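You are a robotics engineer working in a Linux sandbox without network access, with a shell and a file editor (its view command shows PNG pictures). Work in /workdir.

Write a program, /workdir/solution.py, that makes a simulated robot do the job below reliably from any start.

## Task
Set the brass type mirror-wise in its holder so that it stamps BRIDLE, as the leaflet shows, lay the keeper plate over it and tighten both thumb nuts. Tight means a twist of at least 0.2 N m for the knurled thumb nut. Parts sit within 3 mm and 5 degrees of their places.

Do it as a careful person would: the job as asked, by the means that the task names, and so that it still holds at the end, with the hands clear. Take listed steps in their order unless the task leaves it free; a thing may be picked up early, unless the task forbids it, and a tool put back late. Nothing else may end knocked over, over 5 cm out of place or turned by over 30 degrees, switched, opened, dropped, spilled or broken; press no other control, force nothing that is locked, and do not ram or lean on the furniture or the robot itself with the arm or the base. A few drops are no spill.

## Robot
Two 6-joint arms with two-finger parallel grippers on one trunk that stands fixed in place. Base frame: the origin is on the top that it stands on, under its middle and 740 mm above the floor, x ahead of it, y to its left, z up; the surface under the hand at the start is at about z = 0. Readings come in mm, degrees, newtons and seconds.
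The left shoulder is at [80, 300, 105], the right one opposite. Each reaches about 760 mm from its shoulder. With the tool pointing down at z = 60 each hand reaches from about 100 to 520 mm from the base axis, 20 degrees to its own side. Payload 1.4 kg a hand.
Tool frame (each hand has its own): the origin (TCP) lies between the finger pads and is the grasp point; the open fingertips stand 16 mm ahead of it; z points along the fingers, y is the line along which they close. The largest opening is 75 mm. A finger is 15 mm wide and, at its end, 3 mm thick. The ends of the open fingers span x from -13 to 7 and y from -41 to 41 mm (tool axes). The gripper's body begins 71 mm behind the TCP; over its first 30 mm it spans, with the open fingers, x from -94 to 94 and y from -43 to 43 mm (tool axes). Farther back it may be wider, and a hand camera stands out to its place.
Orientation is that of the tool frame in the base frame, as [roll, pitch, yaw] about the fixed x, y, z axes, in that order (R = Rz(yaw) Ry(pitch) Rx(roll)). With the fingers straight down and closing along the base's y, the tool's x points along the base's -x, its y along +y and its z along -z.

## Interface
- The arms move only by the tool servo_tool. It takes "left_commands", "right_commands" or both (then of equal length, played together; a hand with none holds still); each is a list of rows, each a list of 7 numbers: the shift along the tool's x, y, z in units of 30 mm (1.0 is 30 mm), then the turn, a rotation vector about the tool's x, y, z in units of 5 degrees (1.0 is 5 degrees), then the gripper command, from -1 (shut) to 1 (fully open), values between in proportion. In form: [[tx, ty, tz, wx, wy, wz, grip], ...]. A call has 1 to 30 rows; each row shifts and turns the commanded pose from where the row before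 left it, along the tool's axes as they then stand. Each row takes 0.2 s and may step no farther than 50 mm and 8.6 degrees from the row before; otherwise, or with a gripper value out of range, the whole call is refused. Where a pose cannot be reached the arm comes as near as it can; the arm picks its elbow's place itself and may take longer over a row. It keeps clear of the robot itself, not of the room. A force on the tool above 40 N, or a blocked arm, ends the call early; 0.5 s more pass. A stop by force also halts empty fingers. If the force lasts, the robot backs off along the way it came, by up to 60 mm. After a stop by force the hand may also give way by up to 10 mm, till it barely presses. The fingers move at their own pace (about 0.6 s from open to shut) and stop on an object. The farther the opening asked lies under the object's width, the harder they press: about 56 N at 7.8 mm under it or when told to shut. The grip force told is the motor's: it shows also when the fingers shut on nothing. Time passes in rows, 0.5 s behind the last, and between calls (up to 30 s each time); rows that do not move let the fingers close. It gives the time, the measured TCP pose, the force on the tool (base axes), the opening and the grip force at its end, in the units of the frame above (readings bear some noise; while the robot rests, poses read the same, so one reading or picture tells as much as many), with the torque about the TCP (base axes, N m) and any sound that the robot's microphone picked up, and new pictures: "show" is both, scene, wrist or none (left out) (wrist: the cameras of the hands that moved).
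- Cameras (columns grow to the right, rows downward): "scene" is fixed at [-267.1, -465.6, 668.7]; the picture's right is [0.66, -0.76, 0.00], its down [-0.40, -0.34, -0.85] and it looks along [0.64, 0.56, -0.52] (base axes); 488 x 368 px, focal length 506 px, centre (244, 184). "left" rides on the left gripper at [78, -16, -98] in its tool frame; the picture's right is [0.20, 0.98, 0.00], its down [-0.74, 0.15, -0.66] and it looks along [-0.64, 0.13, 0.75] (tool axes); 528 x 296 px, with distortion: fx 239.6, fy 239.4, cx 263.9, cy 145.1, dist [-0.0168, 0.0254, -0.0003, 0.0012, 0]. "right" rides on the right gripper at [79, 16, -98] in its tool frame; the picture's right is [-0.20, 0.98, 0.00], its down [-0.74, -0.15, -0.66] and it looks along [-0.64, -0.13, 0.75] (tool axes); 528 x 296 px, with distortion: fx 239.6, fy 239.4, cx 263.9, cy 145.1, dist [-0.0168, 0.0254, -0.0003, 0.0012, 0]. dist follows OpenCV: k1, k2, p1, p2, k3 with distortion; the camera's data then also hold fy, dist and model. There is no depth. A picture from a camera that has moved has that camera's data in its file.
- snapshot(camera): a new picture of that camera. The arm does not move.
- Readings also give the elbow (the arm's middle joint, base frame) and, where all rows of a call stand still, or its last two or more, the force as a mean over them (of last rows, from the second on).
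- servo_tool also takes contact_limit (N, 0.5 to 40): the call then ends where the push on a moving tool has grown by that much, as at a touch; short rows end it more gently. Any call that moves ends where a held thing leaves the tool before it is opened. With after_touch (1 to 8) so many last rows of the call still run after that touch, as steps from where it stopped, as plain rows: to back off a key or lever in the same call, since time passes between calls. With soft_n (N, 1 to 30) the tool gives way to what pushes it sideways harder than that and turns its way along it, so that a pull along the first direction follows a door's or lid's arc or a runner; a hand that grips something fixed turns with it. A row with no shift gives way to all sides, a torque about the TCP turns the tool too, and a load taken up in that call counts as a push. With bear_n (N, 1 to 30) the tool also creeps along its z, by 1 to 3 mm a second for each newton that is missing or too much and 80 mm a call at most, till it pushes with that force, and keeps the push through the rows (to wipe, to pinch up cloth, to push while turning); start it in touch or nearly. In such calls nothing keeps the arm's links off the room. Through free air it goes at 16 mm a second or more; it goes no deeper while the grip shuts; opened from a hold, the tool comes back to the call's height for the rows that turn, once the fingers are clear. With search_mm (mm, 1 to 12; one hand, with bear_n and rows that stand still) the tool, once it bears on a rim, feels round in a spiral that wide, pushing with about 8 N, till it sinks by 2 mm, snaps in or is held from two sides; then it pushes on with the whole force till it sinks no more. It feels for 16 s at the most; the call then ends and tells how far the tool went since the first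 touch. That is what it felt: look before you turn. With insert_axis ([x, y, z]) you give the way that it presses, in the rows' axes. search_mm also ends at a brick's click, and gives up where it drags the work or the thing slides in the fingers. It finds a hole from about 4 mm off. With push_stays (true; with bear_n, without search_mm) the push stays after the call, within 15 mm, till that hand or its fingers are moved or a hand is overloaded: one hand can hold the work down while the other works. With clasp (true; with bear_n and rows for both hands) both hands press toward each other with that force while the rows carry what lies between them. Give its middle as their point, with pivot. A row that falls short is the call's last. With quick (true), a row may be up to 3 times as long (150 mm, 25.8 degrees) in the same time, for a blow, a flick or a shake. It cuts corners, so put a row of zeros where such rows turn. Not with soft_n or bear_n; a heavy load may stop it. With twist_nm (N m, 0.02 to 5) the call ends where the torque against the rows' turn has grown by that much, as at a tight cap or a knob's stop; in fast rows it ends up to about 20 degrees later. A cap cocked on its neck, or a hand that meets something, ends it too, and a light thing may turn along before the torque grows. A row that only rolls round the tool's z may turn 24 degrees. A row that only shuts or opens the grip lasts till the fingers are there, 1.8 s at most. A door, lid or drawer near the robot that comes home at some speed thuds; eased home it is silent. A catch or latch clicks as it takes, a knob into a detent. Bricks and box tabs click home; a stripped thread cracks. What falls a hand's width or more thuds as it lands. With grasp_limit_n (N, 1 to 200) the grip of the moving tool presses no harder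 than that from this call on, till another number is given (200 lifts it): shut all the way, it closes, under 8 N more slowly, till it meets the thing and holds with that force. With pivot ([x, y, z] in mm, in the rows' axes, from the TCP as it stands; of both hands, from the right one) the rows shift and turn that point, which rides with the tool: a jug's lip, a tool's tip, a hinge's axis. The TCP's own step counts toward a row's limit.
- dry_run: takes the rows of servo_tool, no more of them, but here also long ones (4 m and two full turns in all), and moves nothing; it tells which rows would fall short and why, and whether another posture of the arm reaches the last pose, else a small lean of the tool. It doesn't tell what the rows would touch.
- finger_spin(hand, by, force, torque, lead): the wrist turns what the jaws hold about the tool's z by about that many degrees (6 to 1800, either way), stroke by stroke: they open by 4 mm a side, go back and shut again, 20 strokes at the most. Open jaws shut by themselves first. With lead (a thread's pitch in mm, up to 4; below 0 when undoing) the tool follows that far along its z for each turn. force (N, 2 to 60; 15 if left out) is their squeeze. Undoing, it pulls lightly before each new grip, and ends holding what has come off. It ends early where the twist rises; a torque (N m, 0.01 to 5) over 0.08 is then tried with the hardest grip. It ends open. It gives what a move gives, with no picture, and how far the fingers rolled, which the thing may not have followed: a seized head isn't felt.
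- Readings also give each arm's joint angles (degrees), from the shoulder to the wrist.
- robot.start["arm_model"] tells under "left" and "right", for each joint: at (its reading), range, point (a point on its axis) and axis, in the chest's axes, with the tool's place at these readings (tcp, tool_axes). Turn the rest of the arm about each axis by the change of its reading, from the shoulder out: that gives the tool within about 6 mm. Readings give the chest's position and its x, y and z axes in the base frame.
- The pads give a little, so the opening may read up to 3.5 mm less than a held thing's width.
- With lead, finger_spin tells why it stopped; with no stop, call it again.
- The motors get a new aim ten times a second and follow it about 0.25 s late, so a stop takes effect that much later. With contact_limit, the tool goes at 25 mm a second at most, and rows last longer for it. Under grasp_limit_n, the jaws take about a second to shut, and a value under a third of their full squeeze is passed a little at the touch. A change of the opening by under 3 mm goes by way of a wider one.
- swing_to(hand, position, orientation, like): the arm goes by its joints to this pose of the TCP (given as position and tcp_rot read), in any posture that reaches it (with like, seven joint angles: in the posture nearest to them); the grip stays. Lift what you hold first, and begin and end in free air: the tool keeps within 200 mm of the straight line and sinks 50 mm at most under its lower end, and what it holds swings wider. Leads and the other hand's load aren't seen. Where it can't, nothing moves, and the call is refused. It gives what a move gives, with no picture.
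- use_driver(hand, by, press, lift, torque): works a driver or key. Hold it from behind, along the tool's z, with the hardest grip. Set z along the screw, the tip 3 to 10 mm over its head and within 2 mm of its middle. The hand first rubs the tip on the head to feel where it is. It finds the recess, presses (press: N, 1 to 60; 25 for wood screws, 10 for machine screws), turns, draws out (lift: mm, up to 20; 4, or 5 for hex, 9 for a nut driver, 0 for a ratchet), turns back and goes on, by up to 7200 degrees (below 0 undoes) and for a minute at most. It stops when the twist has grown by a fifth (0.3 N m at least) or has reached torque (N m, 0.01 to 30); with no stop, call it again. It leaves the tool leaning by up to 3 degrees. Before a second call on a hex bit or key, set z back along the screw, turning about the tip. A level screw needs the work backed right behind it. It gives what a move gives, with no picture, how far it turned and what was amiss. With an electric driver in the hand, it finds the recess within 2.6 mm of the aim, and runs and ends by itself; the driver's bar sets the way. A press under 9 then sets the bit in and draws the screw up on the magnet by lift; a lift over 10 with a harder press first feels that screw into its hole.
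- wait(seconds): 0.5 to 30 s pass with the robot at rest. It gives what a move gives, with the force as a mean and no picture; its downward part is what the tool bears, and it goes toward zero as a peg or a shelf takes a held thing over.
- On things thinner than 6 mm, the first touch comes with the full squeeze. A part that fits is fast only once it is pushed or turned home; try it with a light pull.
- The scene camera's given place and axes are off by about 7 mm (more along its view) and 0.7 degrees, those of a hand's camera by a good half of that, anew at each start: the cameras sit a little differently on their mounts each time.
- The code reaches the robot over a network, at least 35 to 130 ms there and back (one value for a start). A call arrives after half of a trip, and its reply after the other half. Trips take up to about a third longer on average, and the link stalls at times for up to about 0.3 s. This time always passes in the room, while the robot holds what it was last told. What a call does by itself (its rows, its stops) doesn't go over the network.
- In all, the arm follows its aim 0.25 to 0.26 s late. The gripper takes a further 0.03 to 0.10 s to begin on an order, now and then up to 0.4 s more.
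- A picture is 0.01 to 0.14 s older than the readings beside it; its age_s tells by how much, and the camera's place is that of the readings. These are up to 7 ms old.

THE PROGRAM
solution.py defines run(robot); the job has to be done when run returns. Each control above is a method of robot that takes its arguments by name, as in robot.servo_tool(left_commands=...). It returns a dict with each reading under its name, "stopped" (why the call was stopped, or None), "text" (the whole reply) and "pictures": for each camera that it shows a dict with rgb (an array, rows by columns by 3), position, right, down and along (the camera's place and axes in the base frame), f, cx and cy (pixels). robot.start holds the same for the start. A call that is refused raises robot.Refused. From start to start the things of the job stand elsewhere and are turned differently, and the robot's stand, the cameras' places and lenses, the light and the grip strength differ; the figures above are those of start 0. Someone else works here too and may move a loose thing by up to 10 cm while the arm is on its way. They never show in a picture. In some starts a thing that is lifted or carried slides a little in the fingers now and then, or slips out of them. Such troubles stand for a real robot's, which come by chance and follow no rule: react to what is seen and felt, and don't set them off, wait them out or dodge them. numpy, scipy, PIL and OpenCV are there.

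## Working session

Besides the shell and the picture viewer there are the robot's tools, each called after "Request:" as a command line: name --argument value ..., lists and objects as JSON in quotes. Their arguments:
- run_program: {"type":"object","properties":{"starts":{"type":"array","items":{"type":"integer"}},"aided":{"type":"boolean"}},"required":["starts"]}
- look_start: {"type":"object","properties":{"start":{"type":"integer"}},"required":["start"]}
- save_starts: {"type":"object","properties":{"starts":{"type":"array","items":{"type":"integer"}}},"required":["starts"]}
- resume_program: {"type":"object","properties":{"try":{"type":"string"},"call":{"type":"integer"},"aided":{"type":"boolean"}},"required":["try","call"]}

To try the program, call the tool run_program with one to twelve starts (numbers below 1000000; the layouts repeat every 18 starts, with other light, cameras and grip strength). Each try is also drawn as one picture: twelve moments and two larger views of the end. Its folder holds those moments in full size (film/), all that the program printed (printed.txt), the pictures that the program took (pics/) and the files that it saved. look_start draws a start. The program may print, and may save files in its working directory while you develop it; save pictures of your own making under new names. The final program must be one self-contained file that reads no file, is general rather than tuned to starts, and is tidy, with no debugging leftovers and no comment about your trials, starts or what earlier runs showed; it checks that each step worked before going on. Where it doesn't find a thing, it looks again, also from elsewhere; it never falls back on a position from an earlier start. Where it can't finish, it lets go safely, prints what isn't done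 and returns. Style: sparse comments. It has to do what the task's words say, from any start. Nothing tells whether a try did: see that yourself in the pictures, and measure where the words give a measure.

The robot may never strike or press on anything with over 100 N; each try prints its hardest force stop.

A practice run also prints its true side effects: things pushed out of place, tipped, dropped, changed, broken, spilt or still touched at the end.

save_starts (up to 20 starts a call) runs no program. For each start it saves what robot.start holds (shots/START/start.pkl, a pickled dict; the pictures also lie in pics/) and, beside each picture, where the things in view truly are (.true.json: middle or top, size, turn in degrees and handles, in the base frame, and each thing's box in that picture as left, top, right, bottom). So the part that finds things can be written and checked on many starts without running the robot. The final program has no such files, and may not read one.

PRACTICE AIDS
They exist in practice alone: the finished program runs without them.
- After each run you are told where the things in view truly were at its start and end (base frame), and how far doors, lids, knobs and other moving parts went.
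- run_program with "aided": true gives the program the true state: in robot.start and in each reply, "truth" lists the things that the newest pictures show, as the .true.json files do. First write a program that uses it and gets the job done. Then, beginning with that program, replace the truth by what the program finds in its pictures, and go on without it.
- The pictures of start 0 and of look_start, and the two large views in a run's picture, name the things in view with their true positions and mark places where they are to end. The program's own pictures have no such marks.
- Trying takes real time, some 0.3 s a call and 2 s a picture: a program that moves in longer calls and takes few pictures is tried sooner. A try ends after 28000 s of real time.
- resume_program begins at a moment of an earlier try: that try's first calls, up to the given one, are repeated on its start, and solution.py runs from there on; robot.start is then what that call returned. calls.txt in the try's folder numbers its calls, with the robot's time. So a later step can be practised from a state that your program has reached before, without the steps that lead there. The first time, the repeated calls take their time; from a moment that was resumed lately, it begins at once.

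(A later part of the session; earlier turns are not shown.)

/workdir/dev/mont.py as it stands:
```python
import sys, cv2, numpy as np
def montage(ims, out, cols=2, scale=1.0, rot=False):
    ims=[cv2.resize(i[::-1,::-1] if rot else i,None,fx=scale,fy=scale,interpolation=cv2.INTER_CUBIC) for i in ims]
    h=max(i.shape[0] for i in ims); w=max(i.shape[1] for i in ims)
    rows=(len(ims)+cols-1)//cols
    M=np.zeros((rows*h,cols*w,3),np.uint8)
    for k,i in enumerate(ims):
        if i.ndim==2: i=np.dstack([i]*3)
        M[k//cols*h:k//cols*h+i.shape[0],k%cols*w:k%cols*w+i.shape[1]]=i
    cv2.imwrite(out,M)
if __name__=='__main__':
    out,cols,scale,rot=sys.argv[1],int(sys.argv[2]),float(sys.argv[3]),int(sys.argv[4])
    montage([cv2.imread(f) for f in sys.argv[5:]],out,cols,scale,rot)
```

Request:
run_program --starts '[7097,7116,7135,7154,7173,7192,7211,7230,7249,7268,7287,7306]' --aided false

```text
start 7097: the program ran to its end; ended at 893 s after 446 calls; force stops 0; side effects: none; picture: runs/029_start7097/film.png
truly, at the start (base frame, mm): brass letter b block middle [267.0, -209.0, 26.0], turned -97.0 degrees; brass letter r block middle [236.0, 286.0, 26.0], turned 111.0 degrees; brass letter i block middle [543.0, -122.0, 26.0], turned -143.0 degrees; brass letter d block middle [550.0, 258.0, 26.0], turned 58.0 degrees; brass letter l block middle [464.0, -310.0, 26.0], turned 50.0 degrees; brass letter e block middle [271.0, 88.0, 26.0], turned 141.0 degrees; slotted keeper plate middle [335.0, 135.0, 23.0], turned -90.0 degrees; knurled thumb nut middle [438.0, 252.0, 15.0], turned 159.0 degrees; knurled thumb nut middle [398.0, 61.0, 15.0], turned -14.0 degrees; brass letter t block middle [460.0, 320.0, 26.0], turned -97.0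 degrees; brass letter h block middle [320.0, -220.0, 26.0], turned -84.0 degrees; brass letter p block middle [320.0, 390.0, 26.0], turned -95.0 degrees; steel type holder middle [465.0, 85.0, 28.0], turned -90.0 degrees; brass type work board middle [500.0, 85.0, 10.0], turned -90.0 degrees; brass type leaflet middle [679.0, 85.0, 142.0], turned -90.0 degrees
truly, at the end (base frame, mm): brass letter b block middle [464.0, 34.0, 36.0], turned -90.0 degrees; brass letter r block middle [464.0, 54.0, 36.0], turned -90.0 degrees; brass letter i block middle [464.0, 74.0, 36.0], turned -90.0 degrees; brass letter d block middle [464.0, 94.0, 36.0], turned -90.0 degrees; brass letter l block middle [465.0, 114.0, 36.0], turned -90.0 degrees; brass letter e block middle [465.0, 134.0, 36.0], turned -90.0 degrees; slotted keeper plate middle [464.0, 85.0, 33.0], turned -90.0 degrees; knurled thumb nut middle [465.0, 185.0, 43.0], turned 119.0 degrees; knurled thumb nut middle [464.0, -15.0, 43.0], turned -50.0 degrees; brass letter p block middle [320.0, 390.0, 26.0], turned -95.0 degrees; brass letter h block middle [320.0, -220.0, 26.0], turned -84.0 degrees; brass letter t block middle [460.0, 320.0, 26.0], turned -97.0 degrees; steel type holder middle [465.0, 85.0, 28.0], turned -90.0 degrees; brass type work board middle [500.0, 85.0, 10.0], turned -90.0 degrees
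The type is set to stamp BRIDLE, the keeper plate is on and both nuts are tight.

start 7116: the program ran to its end; ended at 907 s after 473 calls; force stops 0; side effects: none; picture: runs/029_start7116/film.png
truly, at the start (base frame, mm): brass letter b block middle [257.0, -148.0, 26.0], turned 147.0 degrees; brass letter r block middle [459.0, 387.0, 26.0], turned -178.0 degrees; brass letter i block middle [257.0, 45.0, 26.0], turned 45.0 degrees; brass letter d block middle [512.0, 385.0, 26.0], turned 29.0 degrees; brass letter l block middle [439.0, -107.0, 26.0], turned -24.0 degrees; brass letter e block middle [521.0, 139.0, 26.0], turned 177.0 degrees; slotted keeper plate middle [335.0, 135.0, 23.0], turned -90.0 degrees; knurled thumb nut middle [510.0, 447.0, 15.0], turned -50.0 degrees; knurled thumb nut middle [403.0, -295.0, 15.0], turned -149.0 degrees; brass letter t block middle [460.0, 320.0, 26.0], turned -97.0 degrees; brass letter p block middle [320.0, 390.0, 26.0], turned -95.0 degrees; steel type holder middle [465.0, 85.0, 28.0], turned -90.0 degrees; brass type work board middle [500.0, 85.0, 10.0], turned -90.0 degrees; brass type leaflet middle [679.0, 85.0, 142.0], turned -90.0 degrees
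truly, at the end (base frame, mm): brass letter r block middle [465.0, 54.0, 36.0], turned -90.0 degrees; brass letter i block middle [465.0, 74.0, 36.0], turned 90.0 degrees; brass letter d block middle [465.0, 94.0, 36.0], turned -90.0 degrees; brass letter l block middle [465.0, 114.0, 36.0], turned -90.0 degrees; brass letter e block middle [465.0, 135.0, 36.0], turned -90.0 degrees; slotted keeper plate middle [464.0, 84.0, 33.0], turned -90.0 degrees; knurled thumb nut middle [465.0, 185.0, 43.0], turned -77.0 degrees; brass letter p block middle [320.0, 390.0, 26.0], turned -95.0 degrees; brass letter h block middle [320.0, -220.0, 26.0], turned -84.0 degrees; brass letter t block middle [460.0, 320.0, 26.0], turned -97.0 degrees; steel type holder middle [465.0, 85.0, 28.0], turned -90.0 degrees; brass type work board middle [500.0, 85.0, 10.0], turned -90.0 degrees
Setback: the R block slipped out of the hand.
Setback: the D block slipped out of the hand.
The type is set to stamp BRIDLE, the keeper plate is on and both nuts are tight.

start 7135: the program ran to its end; ended at 817 s after 428 calls; force stops 0; side effects: none; picture: runs/029_start7135/film.png
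truly, at the start (base frame, mm): brass letter b block middle [402.0, 176.0, 26.0], turned -101.0 degrees; brass letter r block middle [517.0, 406.0, 26.0], turned -179.0 degrees; brass letter i block middle [532.0, -10.0, 26.0], turned -70.0 degrees; brass letter d block middle [400.0, 93.0, 26.0], turned 118.0 degrees; brass letter l block middle [422.0, -153.0, 26.0], turned 176.0 degrees; brass letter e block middle [461.0, 252.0, 26.0], turned -115.0 degrees; slotted keeper plate middle [335.0, 135.0, 23.0], turned -90.0 degrees; knurled thumb nut middle [390.0, 222.0, 15.0], turned 85.0 degrees; knurled thumb nut middle [478.0, -112.0, 15.0], turned 56.0 degrees; brass letter t block middle [460.0, 320.0, 26.0], turned -97.0 degrees; brass letter p block middle [320.0, 390.0, 26.0], turned -95.0 degrees; steel type holder middle [465.0, 85.0, 28.0], turned -90.0 degrees; brass type work board middle [500.0, 85.0, 10.0], turned -90.0 degrees; brass type leaflet middle [679.0, 85.0, 142.0], turned -90.0 degrees
truly, at the end (base frame, mm): brass letter b block middle [465.0, 34.0, 36.0], turned -90.0 degrees; brass letter r block middle [465.0, 54.0, 36.0], turned -90.0 degrees; brass letter i block middle [465.0, 74.0, 36.0], turned -90.0 degrees; brass letter d block middle [465.0, 94.0, 36.0], turned -90.0 degrees; brass letter l block middle [465.0, 114.0, 36.0], turned -90.0 degrees; brass letter e block middle [465.0, 135.0, 36.0], turned -91.0 degrees; slotted keeper plate middle [464.0, 84.0, 33.0], turned -90.0 degrees; knurled thumb nut middle [464.0, 185.0, 43.0], turned 74.0 degrees; knurled thumb nut middle [465.0, -15.0, 43.0], turned 53.0 degrees; brass letter p block middle [320.0, 390.0, 26.0], turned -95.0 degrees; brass letter h block middle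 [320.0, -220.0, 26.0], turned -84.0 degrees; brass letter t block middle [460.0, 320.0, 26.0], turned -97.0 degrees; steel type holder middle [465.0, 85.0, 28.0], turned -90.0 degrees; brass type work board middle [500.0, 85.0, 10.0], turned -90.0 degrees
The type is set to stamp BRIDLE, the keeper plate is on and both nuts are tight.

start 7154: the program ran to its end; ended at 906 s after 453 calls; force stops 0; side effects: none; picture: runs/029_start7154/film.png
truly, at the start (base frame, mm): brass letter b block middle [543.0, 66.0, 26.0], turned 129.0 degrees; brass letter r block middle [403.0, 87.0, 26.0], turned 82.0 degrees; brass letter i block middle [459.0, -196.0, 26.0], turned 163.0 degrees; brass letter d block middle [230.0, 98.0, 26.0], turned 98.0 degrees; brass letter l block middle [366.0, -161.0, 26.0], turned -27.0 degrees; brass letter e block middle [498.0, 471.0, 26.0], turned 155.0 degrees; slotted keeper plate middle [335.0, 135.0, 23.0], turned -90.0 degrees; knurled thumb nut middle [539.0, 286.0, 15.0], turned -14.0 degrees; knurled thumb nut middle [518.0, -120.0, 15.0], turned -62.0 degrees; brass letter t block middle [460.0, 320.0, 26.0], turned -97.0 degrees; brass letter h block middle [320.0, -220.0, 26.0], turned -84.0 degrees; brass letter p block middle [320.0, 390.0, 26.0], turned -95.0 degrees; steel type holder middle [465.0, 85.0, 28.0], turned -90.0 degrees; brass type work board middle [500.0, 85.0, 10.0], turned -90.0 degrees; brass type leaflet middle [679.0, 85.0, 142.0], turned -90.0 degrees
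truly, at the end (base frame, mm): brass letter b block middle [465.0, 34.0, 36.0], turned -90.0 degrees; brass letter r block middle [466.0, 54.0, 36.0], turned -90.0 degrees; brass letter i block middle [465.0, 74.0, 36.0], turned -90.0 degrees; brass letter d block middle [466.0, 94.0, 36.0], turned -90.0 degrees; brass letter l block middle [466.0, 114.0, 36.0], turned -90.0 degrees; brass letter e block middle [466.0, 135.0, 36.0], turned -90.0 degrees; slotted keeper plate middle [465.0, 84.0, 33.0], turned -90.0 degrees; knurled thumb nut middle [465.0, 185.0, 43.0], turned -39.0 degrees; knurled thumb nut middle [465.0, -15.0, 43.0], turned -73.0 degrees; brass letter p block middle [320.0, 390.0, 26.0], turned -95.0 degrees; brass letter h block middle [320.0, -220.0, 26.0], turned -84.0 degrees; brass letter t block middle [460.0, 320.0, 26.0], turned -97.0 degrees; steel type holder middle [465.0, 85.0, 28.0], turned -90.0 degrees; brass type work board middle [500.0, 85.0, 10.0], turned -90.0 degrees
The type is set to stamp BRIDLE, the keeper plate is on and both nuts are tight.

start 7173: the program ran to its end; ended at 952 s after 478 calls; force stops 0; side effects: none; picture: runs/029_start7173/film.png
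truly, at the start (base frame, mm): brass letter b block middle [356.0, -178.0, 26.0], turned -23.0 degrees; brass letter r block middle [334.0, 399.0, 26.0], turned -169.0 degrees; brass letter i block middle [232.0, 44.0, 26.0], turned 168.0 degrees; brass letter d block middle [218.0, 344.0, 26.0], turned 113.0 degrees; brass letter l block middle [416.0, -246.0, 26.0], turned -136.0 degrees; brass letter e block middle [355.0, 562.0, 10.0], turned 170.0 degrees; slotted keeper plate middle [285.0, 185.0, 23.0], turned -90.0 degrees; knurled thumb nut middle [301.0, 488.0, 15.0], turned -30.0 degrees; knurled thumb nut middle [440.0, -56.0, 15.0], turned 23.0 degrees; brass letter t block middle [410.0, 370.0, 26.0], turned -97.0 degrees; steel type holder middle [415.0, 135.0, 28.0], turned -90.0 degrees; brass type work board middle [450.0, 135.0, 10.0], turned -90.0 degrees; brass letter h block middle [270.0, -170.0, 26.0], turned -84.0 degrees; brass letter p block middle [270.0, 440.0, 26.0], turned -95.0 degrees; brass type leaflet middle [629.0, 135.0, 142.0], turned -90.0 degrees; coiled belt strap middle [697.0, 276.0, 446.0], turned -113.0 degrees
truly, at the end (base frame, mm): brass letter b block middle [415.0, 84.0, 36.0], turned -90.0 degrees; brass letter r block middle [415.0, 104.0, 36.0], turned -90.0 degrees; slotted keeper plate middle [415.0, 135.0, 33.0], turned -90.0 degrees; knurled thumb nut middle [415.0, 35.0, 43.0], turned -8.0 degrees; brass letter p block middle [270.0, 440.0, 26.0], turned -95.0 degrees; brass letter t block middle [410.0, 370.0, 26.0], turned -97.0 degrees; brass letter h block middle [270.0, -170.0, 26.0], turned -84.0 degrees; steel type holder middle [415.0, 135.0, 28.0], turned -90.0 degrees; brass type work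 board middle [450.0, 135.0, 10.0], turned -90.0 degrees; brass type leaflet middle [629.0, 135.0, 142.0], turned -90.0 degrees
Setback: the B block is not at its place.
The type is set to stamp BRIDLE, the keeper plate is on and both nuts are tight.

start 7192: the program ran to its end; ended at 763 s after 381 calls; force stops 0; side effects: none; picture: runs/029_start7192/film.png
truly, at the start (base frame, mm): brass letter b block middle [472.0, 118.0, 26.0], turned 1.0 degrees; brass letter r block middle [407.0, 501.0, 26.0], turned 158.0 degrees; brass letter d block middle [361.0, 494.0, 26.0], turned -151.0 degrees; brass letter l block middle [199.0, 149.0, 26.0], turned -128.0 degrees; brass letter e block middle [469.0, 451.0, 26.0], turned -172.0 degrees; slotted keeper plate middle [285.0, 185.0, 23.0], turned -90.0 degrees; knurled thumb nut middle [410.0, 294.0, 15.0], turned 58.0 degrees; knurled thumb nut middle [296.0, 17.0, 15.0], turned 27.0 degrees; brass letter p block middle [270.0, 440.0, 26.0], turned -95.0 degrees; brass letter t block middle [410.0, 370.0, 26.0], turned -97.0 degrees; steel type holder middle [415.0, 135.0, 28.0], turned -90.0 degrees; brass type work board middle [450.0, 135.0, 10.0], turned -90.0 degrees
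truly, at the end (base frame, mm): brass letter b block middle [414.0, 84.0, 36.0], turned -90.0 degrees; brass letter r block middle [415.0, 104.0, 36.0], turned -90.0 degrees; brass letter i block middle [415.0, 124.0, 36.0], turned -90.0 degrees; brass letter d block middle [415.0, 144.0, 36.0], turned -90.0 degrees; brass letter l block middle [415.0, 164.0, 36.0], turned -90.0 degrees; brass letter e block middle [415.0, 186.0, 36.0], turned -90.0 degrees; slotted keeper plate middle [414.0, 134.0, 33.0], turned -90.0 degrees; knurled thumb nut middle [415.0, 235.0, 43.0], turned 32.0 degrees; knurled thumb nut middle [414.0, 35.0, 43.0], turned -2.0 degrees; brass letter p block middle [270.0, 440.0, 26.0], turned -95.0 degrees; brass letter t block middle [410.0, 370.0, 26.0], turned -97.0 degrees; brass letter h block middle [270.0, -170.0, 26.0], turned -84.0 degrees; steel type holder middle [414.0, 135.0, 28.0], turned -90.0 degrees; brass type work board middle [450.0, 135.0, 10.0], turned -90.0 degrees; brass type leaflet middle [629.0, 135.0, 142.0], turned -90.0 degrees
The type is set to stamp BRIDLE, the keeper plate is on and both nuts are tight.

start 7211: the program ran to its end; ended at 904 s after 437 calls; force stops 0; side effects: none; picture: runs/029_start7211/film.png
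truly, at the start (base frame, mm): brass letter b block middle [444.0, -163.0, 26.0], turned 152.0 degrees; brass letter r block middle [344.0, 444.0, 26.0], turned -129.0 degrees; brass letter i block middle [151.0, 36.0, 26.0], turned 22.0 degrees; brass letter l block middle [274.0, -249.0, 26.0], turned -147.0 degrees; brass letter e block middle [223.0, 345.0, 26.0], turned -171.0 degrees; slotted keeper plate middle [235.0, 185.0, 23.0], turned -90.0 degrees; knurled thumb nut middle [182.0, 210.0, 15.0], turned 172.0 degrees; knurled thumb nut middle [132.0, -70.0, 15.0], turned 79.0 degrees; brass letter t block middle [360.0, 370.0, 26.0], turned -97.0 degrees; steel type holder middle [365.0, 135.0, 28.0], turned -90.0 degrees; brass type work board middle [400.0, 135.0, 10.0], turned -90.0 degrees; brass type leaflet middle [579.0, 135.0, 142.0], turned -90.0 degrees; coiled belt strap middle [647.0, 276.0, 446.0], turned -113.0 degrees; coiled belt strap middle [647.0, 370.0, 449.0], turned 180.0 degrees; coiled belt strap middle [647.0, 182.0, 443.0], turned -46.0 degrees
truly, at the end (base frame, mm): brass letter b block middle [364.0, 83.0, 36.0], turned -90.0 degrees; brass letter r block middle [365.0, 103.0, 36.0], turned -90.0 degrees; brass letter i block middle [365.0, 123.0, 36.0], turned 90.0 degrees; brass letter d block middle [365.0, 143.0, 36.0], turned -90.0 degrees; brass letter l block middle [364.0, 163.0, 36.0], turned -90.0 degrees; brass letter e block middle [365.0, 185.0, 36.0], turned -91.0 degrees; slotted keeper plate middle [365.0, 134.0, 33.0], turned -90.0 degrees; knurled thumb nut middle [364.0, 35.0, 43.0], turned 175.0 degrees; knurled thumb nut middle [365.0, 235.0, 43.0], turned 60.0 degrees; brass letter p block middle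 [220.0, 440.0, 26.0], turned -95.0 degrees; brass letter t block middle [360.0, 370.0, 26.0], turned -97.0 degrees; steel type holder middle [364.0, 135.0, 28.0], turned -90.0 degrees; brass type work board middle [400.0, 135.0, 10.0], turned -90.0 degrees; brass type leaflet middle [579.0, 135.0, 142.0], turned -90.0 degrees
Setback: the B block slipped out of the hand.
Setback: the D block slipped out of the hand.
Setback: the E block slipped out of the hand.
Setback: the E block slipped out of the hand.
The type is set to stamp BRIDLE, the keeper plate is on and both nuts are tight.

start 7230: the program ran to its end; ended at 794 s after 366 calls; force stops 0; side effects: none; picture: runs/029_start7230/film.png
truly, at the start (base frame, mm): brass letter b block middle [318.0, -234.0, 26.0], turned 134.0 degrees; brass letter r block middle [351.0, 424.0, 26.0], turned -66.0 degrees; brass letter i block middle [156.0, -111.0, 26.0], turned -107.0 degrees; brass letter d block middle [154.0, 306.0, 26.0], turned 64.0 degrees; brass letter l block middle [435.0, -172.0, 26.0], turned -26.0 degrees; brass letter e block middle [299.0, 76.0, 26.0], turned 1.0 degrees; slotted keeper plate middle [235.0, 185.0, 23.0], turned -90.0 degrees; knurled thumb nut middle [300.0, 357.0, 15.0], turned 135.0 degrees; knurled thumb nut middle [147.0, -25.0, 15.0], turned 67.0 degrees; brass letter t block middle [360.0, 370.0, 26.0], turned -97.0 degrees; steel type holder middle [365.0, 135.0, 28.0], turned -90.0 degrees; brass type work board middle [400.0, 135.0, 10.0], turned -90.0 degrees; brass type leaflet middle [579.0, 135.0, 142.0], turned -90.0 degrees; brass letter h block middle [220.0, -170.0, 26.0], turned -84.0 degrees; brass letter p block middle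 [220.0, 440.0, 26.0], turned -95.0 degrees; coiled belt strap middle [647.0, 276.0, 446.0], turned -113.0 degrees
truly, at the end (base frame, mm): brass letter b block middle [365.0, 84.0, 36.0], turned -90.0 degrees; brass letter r block middle [365.0, 104.0, 36.0], turned -90.0 degrees; brass letter i block middle [365.0, 124.0, 36.0], turned -90.0 degrees; brass letter d block middle [365.0, 144.0, 36.0], turned -90.0 degrees; brass letter l block middle [365.0, 164.0, 36.0], turned -90.0 degrees; brass letter e block middle [365.0, 186.0, 36.0], turned -90.0 degrees; slotted keeper plate middle [365.0, 135.0, 33.0], turned -90.0 degrees; knurled thumb nut middle [365.0, 235.0, 43.0], turned 109.0 degrees; knurled thumb nut middle [364.0, 35.0, 43.0], turned 53.0 degrees; brass letter p block middle [220.0, 440.0, 26.0], turned -95.0 degrees; brass letter t block middle [360.0, 370.0, 26.0], turned -97.0 degrees; steel type holder middle [365.0, 135.0, 28.0], turned -90.0 degrees; brass type work board middle [400.0, 135.0, 10.0], turned -90.0 degrees; brass type leaflet middle [579.0, 135.0, 142.0], turned -90.0 degrees
The type is set to stamp BRIDLE, the keeper plate is on and both nuts are tight.

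start 7249: the program ran to its end; ended at 875 s after 432 calls; force stops 0; side effects: none; picture: runs/029_start7249/film.png
truly, at the start (base frame, mm): brass letter b block middle [254.0, -139.0, 26.0], turned 109.0 degrees; brass letter r block middle [359.0, 461.0, 26.0], turned -55.0 degrees; brass letter i block middle [522.0, -170.0, 26.0], turned -124.0 degrees; brass letter d block middle [499.0, 468.0, 26.0], turned 22.0 degrees; brass letter l block middle [510.0, -230.0, 26.0], turned 86.0 degrees; brass letter e block middle [518.0, 258.0, 26.0], turned -82.0 degrees; slotted keeper plate middle [335.0, 135.0, 23.0], turned -90.0 degrees; knurled thumb nut middle [276.0, 309.0, 15.0], turned 15.0 degrees; knurled thumb nut middle [284.0, 25.0, 15.0], turned -97.0 degrees; brass letter t block middle [460.0, 320.0, 26.0], turned -97.0 degrees; brass letter p block middle [320.0, 390.0, 26.0], turned -95.0 degrees; steel type holder middle [465.0, 85.0, 28.0], turned -90.0 degrees; brass type work board middle [500.0, 85.0, 10.0], turned -90.0 degrees; brass type leaflet middle [679.0, 85.0, 142.0], turned -90.0 degrees
truly, at the end (base frame, mm): brass letter b block middle [465.0, 33.0, 36.0], turned -90.0 degrees; brass letter r block middle [465.0, 53.0, 36.0], turned -90.0 degrees; brass letter i block middle [465.0, 73.0, 36.0], turned 90.0 degrees; brass letter d block middle [465.0, 93.0, 36.0], turned -90.0 degrees; brass letter l block middle [465.0, 113.0, 36.0], turned -90.0 degrees; brass letter e block middle [465.0, 135.0, 36.0], turned -91.0 degrees; slotted keeper plate middle [464.0, 83.0, 33.0], turned -90.0 degrees; knurled thumb nut middle [465.0, 185.0, 43.0], turned -69.0 degrees; knurled thumb nut middle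 [465.0, -15.0, 43.0], turned -130.0 degrees; brass letter p block middle [320.0, 390.0, 26.0], turned -95.0 degrees; brass letter h block middle [320.0, -220.0, 26.0], turned -84.0 degrees; brass letter t block middle [460.0, 320.0, 26.0], turned -97.0 degrees; steel type holder middle [465.0, 85.0, 28.0], turned -90.0 degrees; brass type work board middle [500.0, 85.0, 10.0], turned -90.0 degrees
The type is set to stamp BRIDLE, the keeper plate is on and both nuts are tight.

start 7268: the program ran to its end; ended at 970 s after 499 calls; force stops 0; side effects: none; picture: runs/029_start7268/film.png
truly, at the start (base frame, mm): brass letter b block middle [532.0, -35.0, 26.0], turned -82.0 degrees; brass letter r block middle [379.0, 442.0, 26.0], turned -150.0 degrees; brass letter i block middle [502.0, -290.0, 26.0], turned 16.0 degrees; brass letter d block middle [392.0, 153.0, 26.0], turned -143.0 degrees; brass letter l block middle [407.0, -172.0, 26.0], turned 21.0 degrees; brass letter e block middle [529.0, 393.0, 26.0], turned -171.0 degrees; slotted keeper plate middle [335.0, 135.0, 23.0], turned -90.0 degrees; knurled thumb nut middle [539.0, 214.0, 15.0], turned -162.0 degrees; knurled thumb nut middle [545.0, -250.0, 15.0], turned -177.0 degrees; brass letter t block middle [460.0, 320.0, 26.0], turned -97.0 degrees; brass letter h block middle [320.0, -220.0, 26.0], turned -84.0 degrees; brass letter p block middle [320.0, 390.0, 26.0], turned -95.0 degrees; steel type holder middle [465.0, 85.0, 28.0], turned -90.0 degrees; brass type work board middle [500.0, 85.0, 10.0], turned -90.0 degrees; brass type leaflet middle [679.0, 85.0, 142.0], turned -90.0 degrees
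truly, at the end (base frame, mm): brass letter b block middle [465.0, 34.0, 36.0], turned -90.0 degrees; brass letter r block middle [466.0, 54.0, 36.0], turned -90.0 degrees; brass letter i block middle [466.0, 74.0, 36.0], turned 90.0 degrees; brass letter d block middle [466.0, 94.0, 36.0], turned -90.0 degrees; brass letter l block middle [465.0, 114.0, 36.0], turned -90.0 degrees; brass letter e block middle [465.0, 135.0, 36.0], turned -90.0 degrees; slotted keeper plate middle [464.0, 84.0, 33.0], turned -90.0 degrees; knurled thumb nut middle [465.0, -15.0, 43.0], turned 122.0 degrees; knurled thumb nut middle [465.0, 185.0, 43.0], turned 161.0 degrees; brass letter p block middle [320.0, 390.0, 26.0], turned -95.0 degrees; brass letter h block middle [320.0, -220.0, 26.0], turned -84.0 degrees; brass letter t block middle [460.0, 320.0, 26.0], turned -97.0 degrees; steel type holder middle [465.0, 85.0, 28.0], turned -90.0 degrees; brass type work board middle [500.0, 85.0, 10.0], turned -90.0 degrees
The type is set to stamp BRIDLE, the keeper plate is on and both nuts are tight.

start 7287: the program ran to its end; ended at 992 s after 512 calls; force stops 0; side effects: none; picture: runs/029_start7287/film.png
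truly, at the start (base frame, mm): brass letter b block middle [455.0, -140.0, 26.0], turned 31.0 degrees; brass letter r block middle [268.0, 391.0, 26.0], turned 173.0 degrees; brass letter i block middle [452.0, -296.0, 26.0], turned -57.0 degrees; brass letter d block middle [417.0, 336.0, 26.0], turned -4.0 degrees; brass letter l block middle [379.0, -286.0, 26.0], turned 37.0 degrees; brass letter e block middle [521.0, 358.0, 26.0], turned -166.0 degrees; slotted keeper plate middle [335.0, 135.0, 23.0], turned -90.0 degrees; knurled thumb nut middle [424.0, 428.0, 15.0], turned -132.0 degrees; knurled thumb nut middle [320.0, -168.0, 15.0], turned -128.0 degrees; brass letter t block middle [460.0, 320.0, 26.0], turned -97.0 degrees; brass letter h block middle [320.0, -220.0, 26.0], turned -84.0 degrees; brass letter p block middle [320.0, 390.0, 26.0], turned -95.0 degrees; steel type holder middle [465.0, 85.0, 28.0], turned -90.0 degrees; brass type work board middle [500.0, 85.0, 10.0], turned -90.0 degrees; brass type leaflet middle [679.0, 85.0, 142.0], turned -90.0 degrees
truly, at the end (base frame, mm): brass letter d block middle [465.0, 93.0, 36.0], turned -90.0 degrees; brass letter l block middle [465.0, 113.0, 36.0], turned -90.0 degrees; brass letter e block middle [465.0, 135.0, 36.0], turned -91.0 degrees; slotted keeper plate middle [464.0, 83.0, 33.0], turned -90.0 degrees; knurled thumb nut middle [465.0, 185.0, 43.0], turned 164.0 degrees; brass letter p block middle [320.0, 390.0, 26.0], turned -95.0 degrees; brass letter h block middle [320.0, -220.0, 26.0], turned -84.0 degrees; brass letter t block middle [460.0, 320.0, 26.0], turned -97.0 degrees; steel type holder middle [465.0, 85.0, 28.0], turned -90.0 degrees; brass type work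 board middle [500.0, 85.0, 10.0], turned -90.0 degrees
The type is set to stamp BRIDLE, the keeper plate is on and both nuts are tight.

start 7306: the program ran to its end; ended at 952 s after 480 calls; force stops 0; side effects: none; picture: runs/029_start7306/film.png
truly, at the start (base frame, mm): brass letter b block middle [375.0, -146.0, 26.0], turned -2.0 degrees; brass letter r block middle [266.0, 293.0, 26.0], turned 138.0 degrees; brass letter i block middle [540.0, -49.0, 26.0], turned -47.0 degrees; brass letter d block middle [390.0, 297.0, 26.0], turned -103.0 degrees; brass letter l block middle [260.0, 80.0, 26.0], turned -53.0 degrees; brass letter e block middle [443.0, 492.0, 26.0], turned -112.0 degrees; slotted keeper plate middle [335.0, 185.0, 23.0], turned -90.0 degrees; knurled thumb nut middle [511.0, 293.0, 15.0], turned -66.0 degrees; knurled thumb nut middle [369.0, -234.0, 15.0], turned 87.0 degrees; brass letter t block middle [460.0, 370.0, 26.0], turned -97.0 degrees; brass letter h block middle [320.0, -170.0, 26.0], turned -84.0 degrees; brass letter p block middle [320.0, 440.0, 26.0], turned -95.0 degrees; steel type holder middle [465.0, 135.0, 28.0], turned -90.0 degrees; brass type work board middle [500.0, 135.0, 10.0], turned -90.0 degrees; brass type leaflet middle [679.0, 135.0, 142.0], turned -90.0 degrees
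truly, at the end (base frame, mm): brass letter b block middle [465.0, 83.0, 36.0], turned -90.0 degrees; brass letter r block middle [465.0, 103.0, 36.0], turned -90.0 degrees; brass letter i block middle [465.0, 123.0, 36.0], turned 90.0 degrees; brass letter d block middle [465.0, 144.0, 36.0], turned -90.0 degrees; brass letter l block middle [465.0, 164.0, 36.0], turned -90.0 degrees; brass letter e block middle [465.0, 185.0, 36.0], turned -90.0 degrees; slotted keeper plate middle [465.0, 133.0, 33.0], turned -90.0 degrees; knurled thumb nut middle [465.0, 35.0, 43.0], turned -124.0 degrees; knurled thumb nut middle [465.0, 235.0, 43.0], turned 167.0 degrees; brass letter p block middle [320.0, 440.0, 26.0], turned -95.0 degrees; brass letter t block middle [460.0, 370.0, 26.0], turned -97.0 degrees; brass letter h block middle [320.0, -170.0, 26.0], turned -84.0 degrees; steel type holder middle [465.0, 135.0, 28.0], turned -90.0 degrees; brass type work board middle [500.0, 135.0, 10.0], turned -90.0 degrees
Setback: the B block slipped out of the hand.
Setback: the B block slipped out of the hand.
The type is set to stamp BRIDLE, the keeper plate is on and both nuts are tight.
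```

```bash
cd /workdir; cat dev/ends.py | head -20; for s in 7116 7173 7287; do ls runs/029_start$s/pics/*.png | tail -4 | tr '\n' ' '; echo; done; ls runs/029_start7116/film
```

```text
import sys, glob, os, cv2, numpy as np
sys.path.insert(0,'/workdir/dev')
from mont import montage
ims=[]
for d in sorted(glob.glob(f'/workdir/runs/{sys.argv[1]}_start*')):
    p=sorted(glob.glob(d+'/pics/*.png'), key=lambda f:int(os.path.basename(f).split('_')[0]))
    im=cv2.imread(p[-int(sys.argv[2])]); cv2.putText(im,d.split('start')[-1],(4,16),0,.6,(0,255,255),2); ims.append(im)
montage(ims,'/tmp/m.png',3)
runs/029_start7116/pics/509_left.png runs/029_start7116/pics/512_right.png runs/029_start7116/pics/516_right.png runs/029_start7116/pics/525_right.png 
runs/029_start7173/pics/519_left.png runs/029_start7173/pics/521_left.png runs/029_start7173/pics/524_left.png runs/029_start7173/pics/532_left.png 
runs/029_start7287/pics/552_left.png runs/029_start7287/pics/555_right.png runs/029_start7287/pics/558_right.png runs/029_start7287/pics/566_right.png 
00_0s.png
01_41s.png
02_79s.png
03_108s.png
04_150s.png
05_217s.png
06_303s.png
07_423s.png
08_585s.png
09_690s.png
10_814s.png
11_907s.png
```

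View /workdir/runs/029_start7173/film.png

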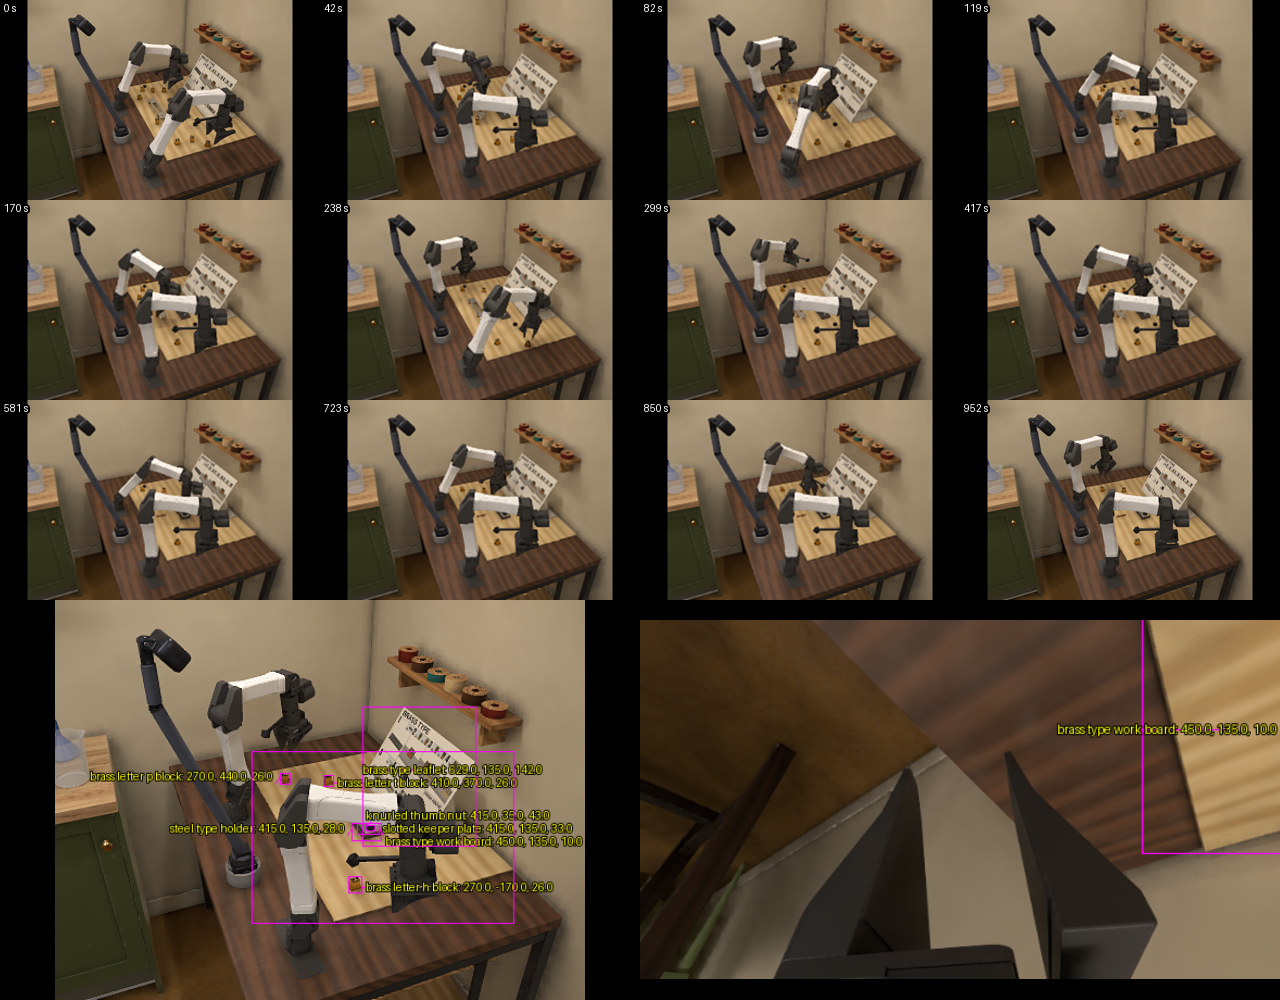

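```bash
cd /workdir && python3 - <<'E'
import cv2,numpy as np
rows=[]
for s,ps in ((7116,('509_left','525_right')),(7173,('519_left','532_left')),(7287,('552_left','566_right'))):
    r=[]
    for p in ps:
        im=cv2.imread(f'runs/029_start{s}/pics/{p}.png'); im=cv2.resize(im,None,fx=1.5,fy=1.5,interpolation=cv2.INTER_CUBIC)
        cv2.putText(im,f'{s} {p}',(4,20),0,.7,(0,255,255),2); r.append(im)
    rows.append(np.hstack(r))
cv2.imwrite('/tmp/m.png',np.vstack(rows))
E
```

```text
(no output)
```

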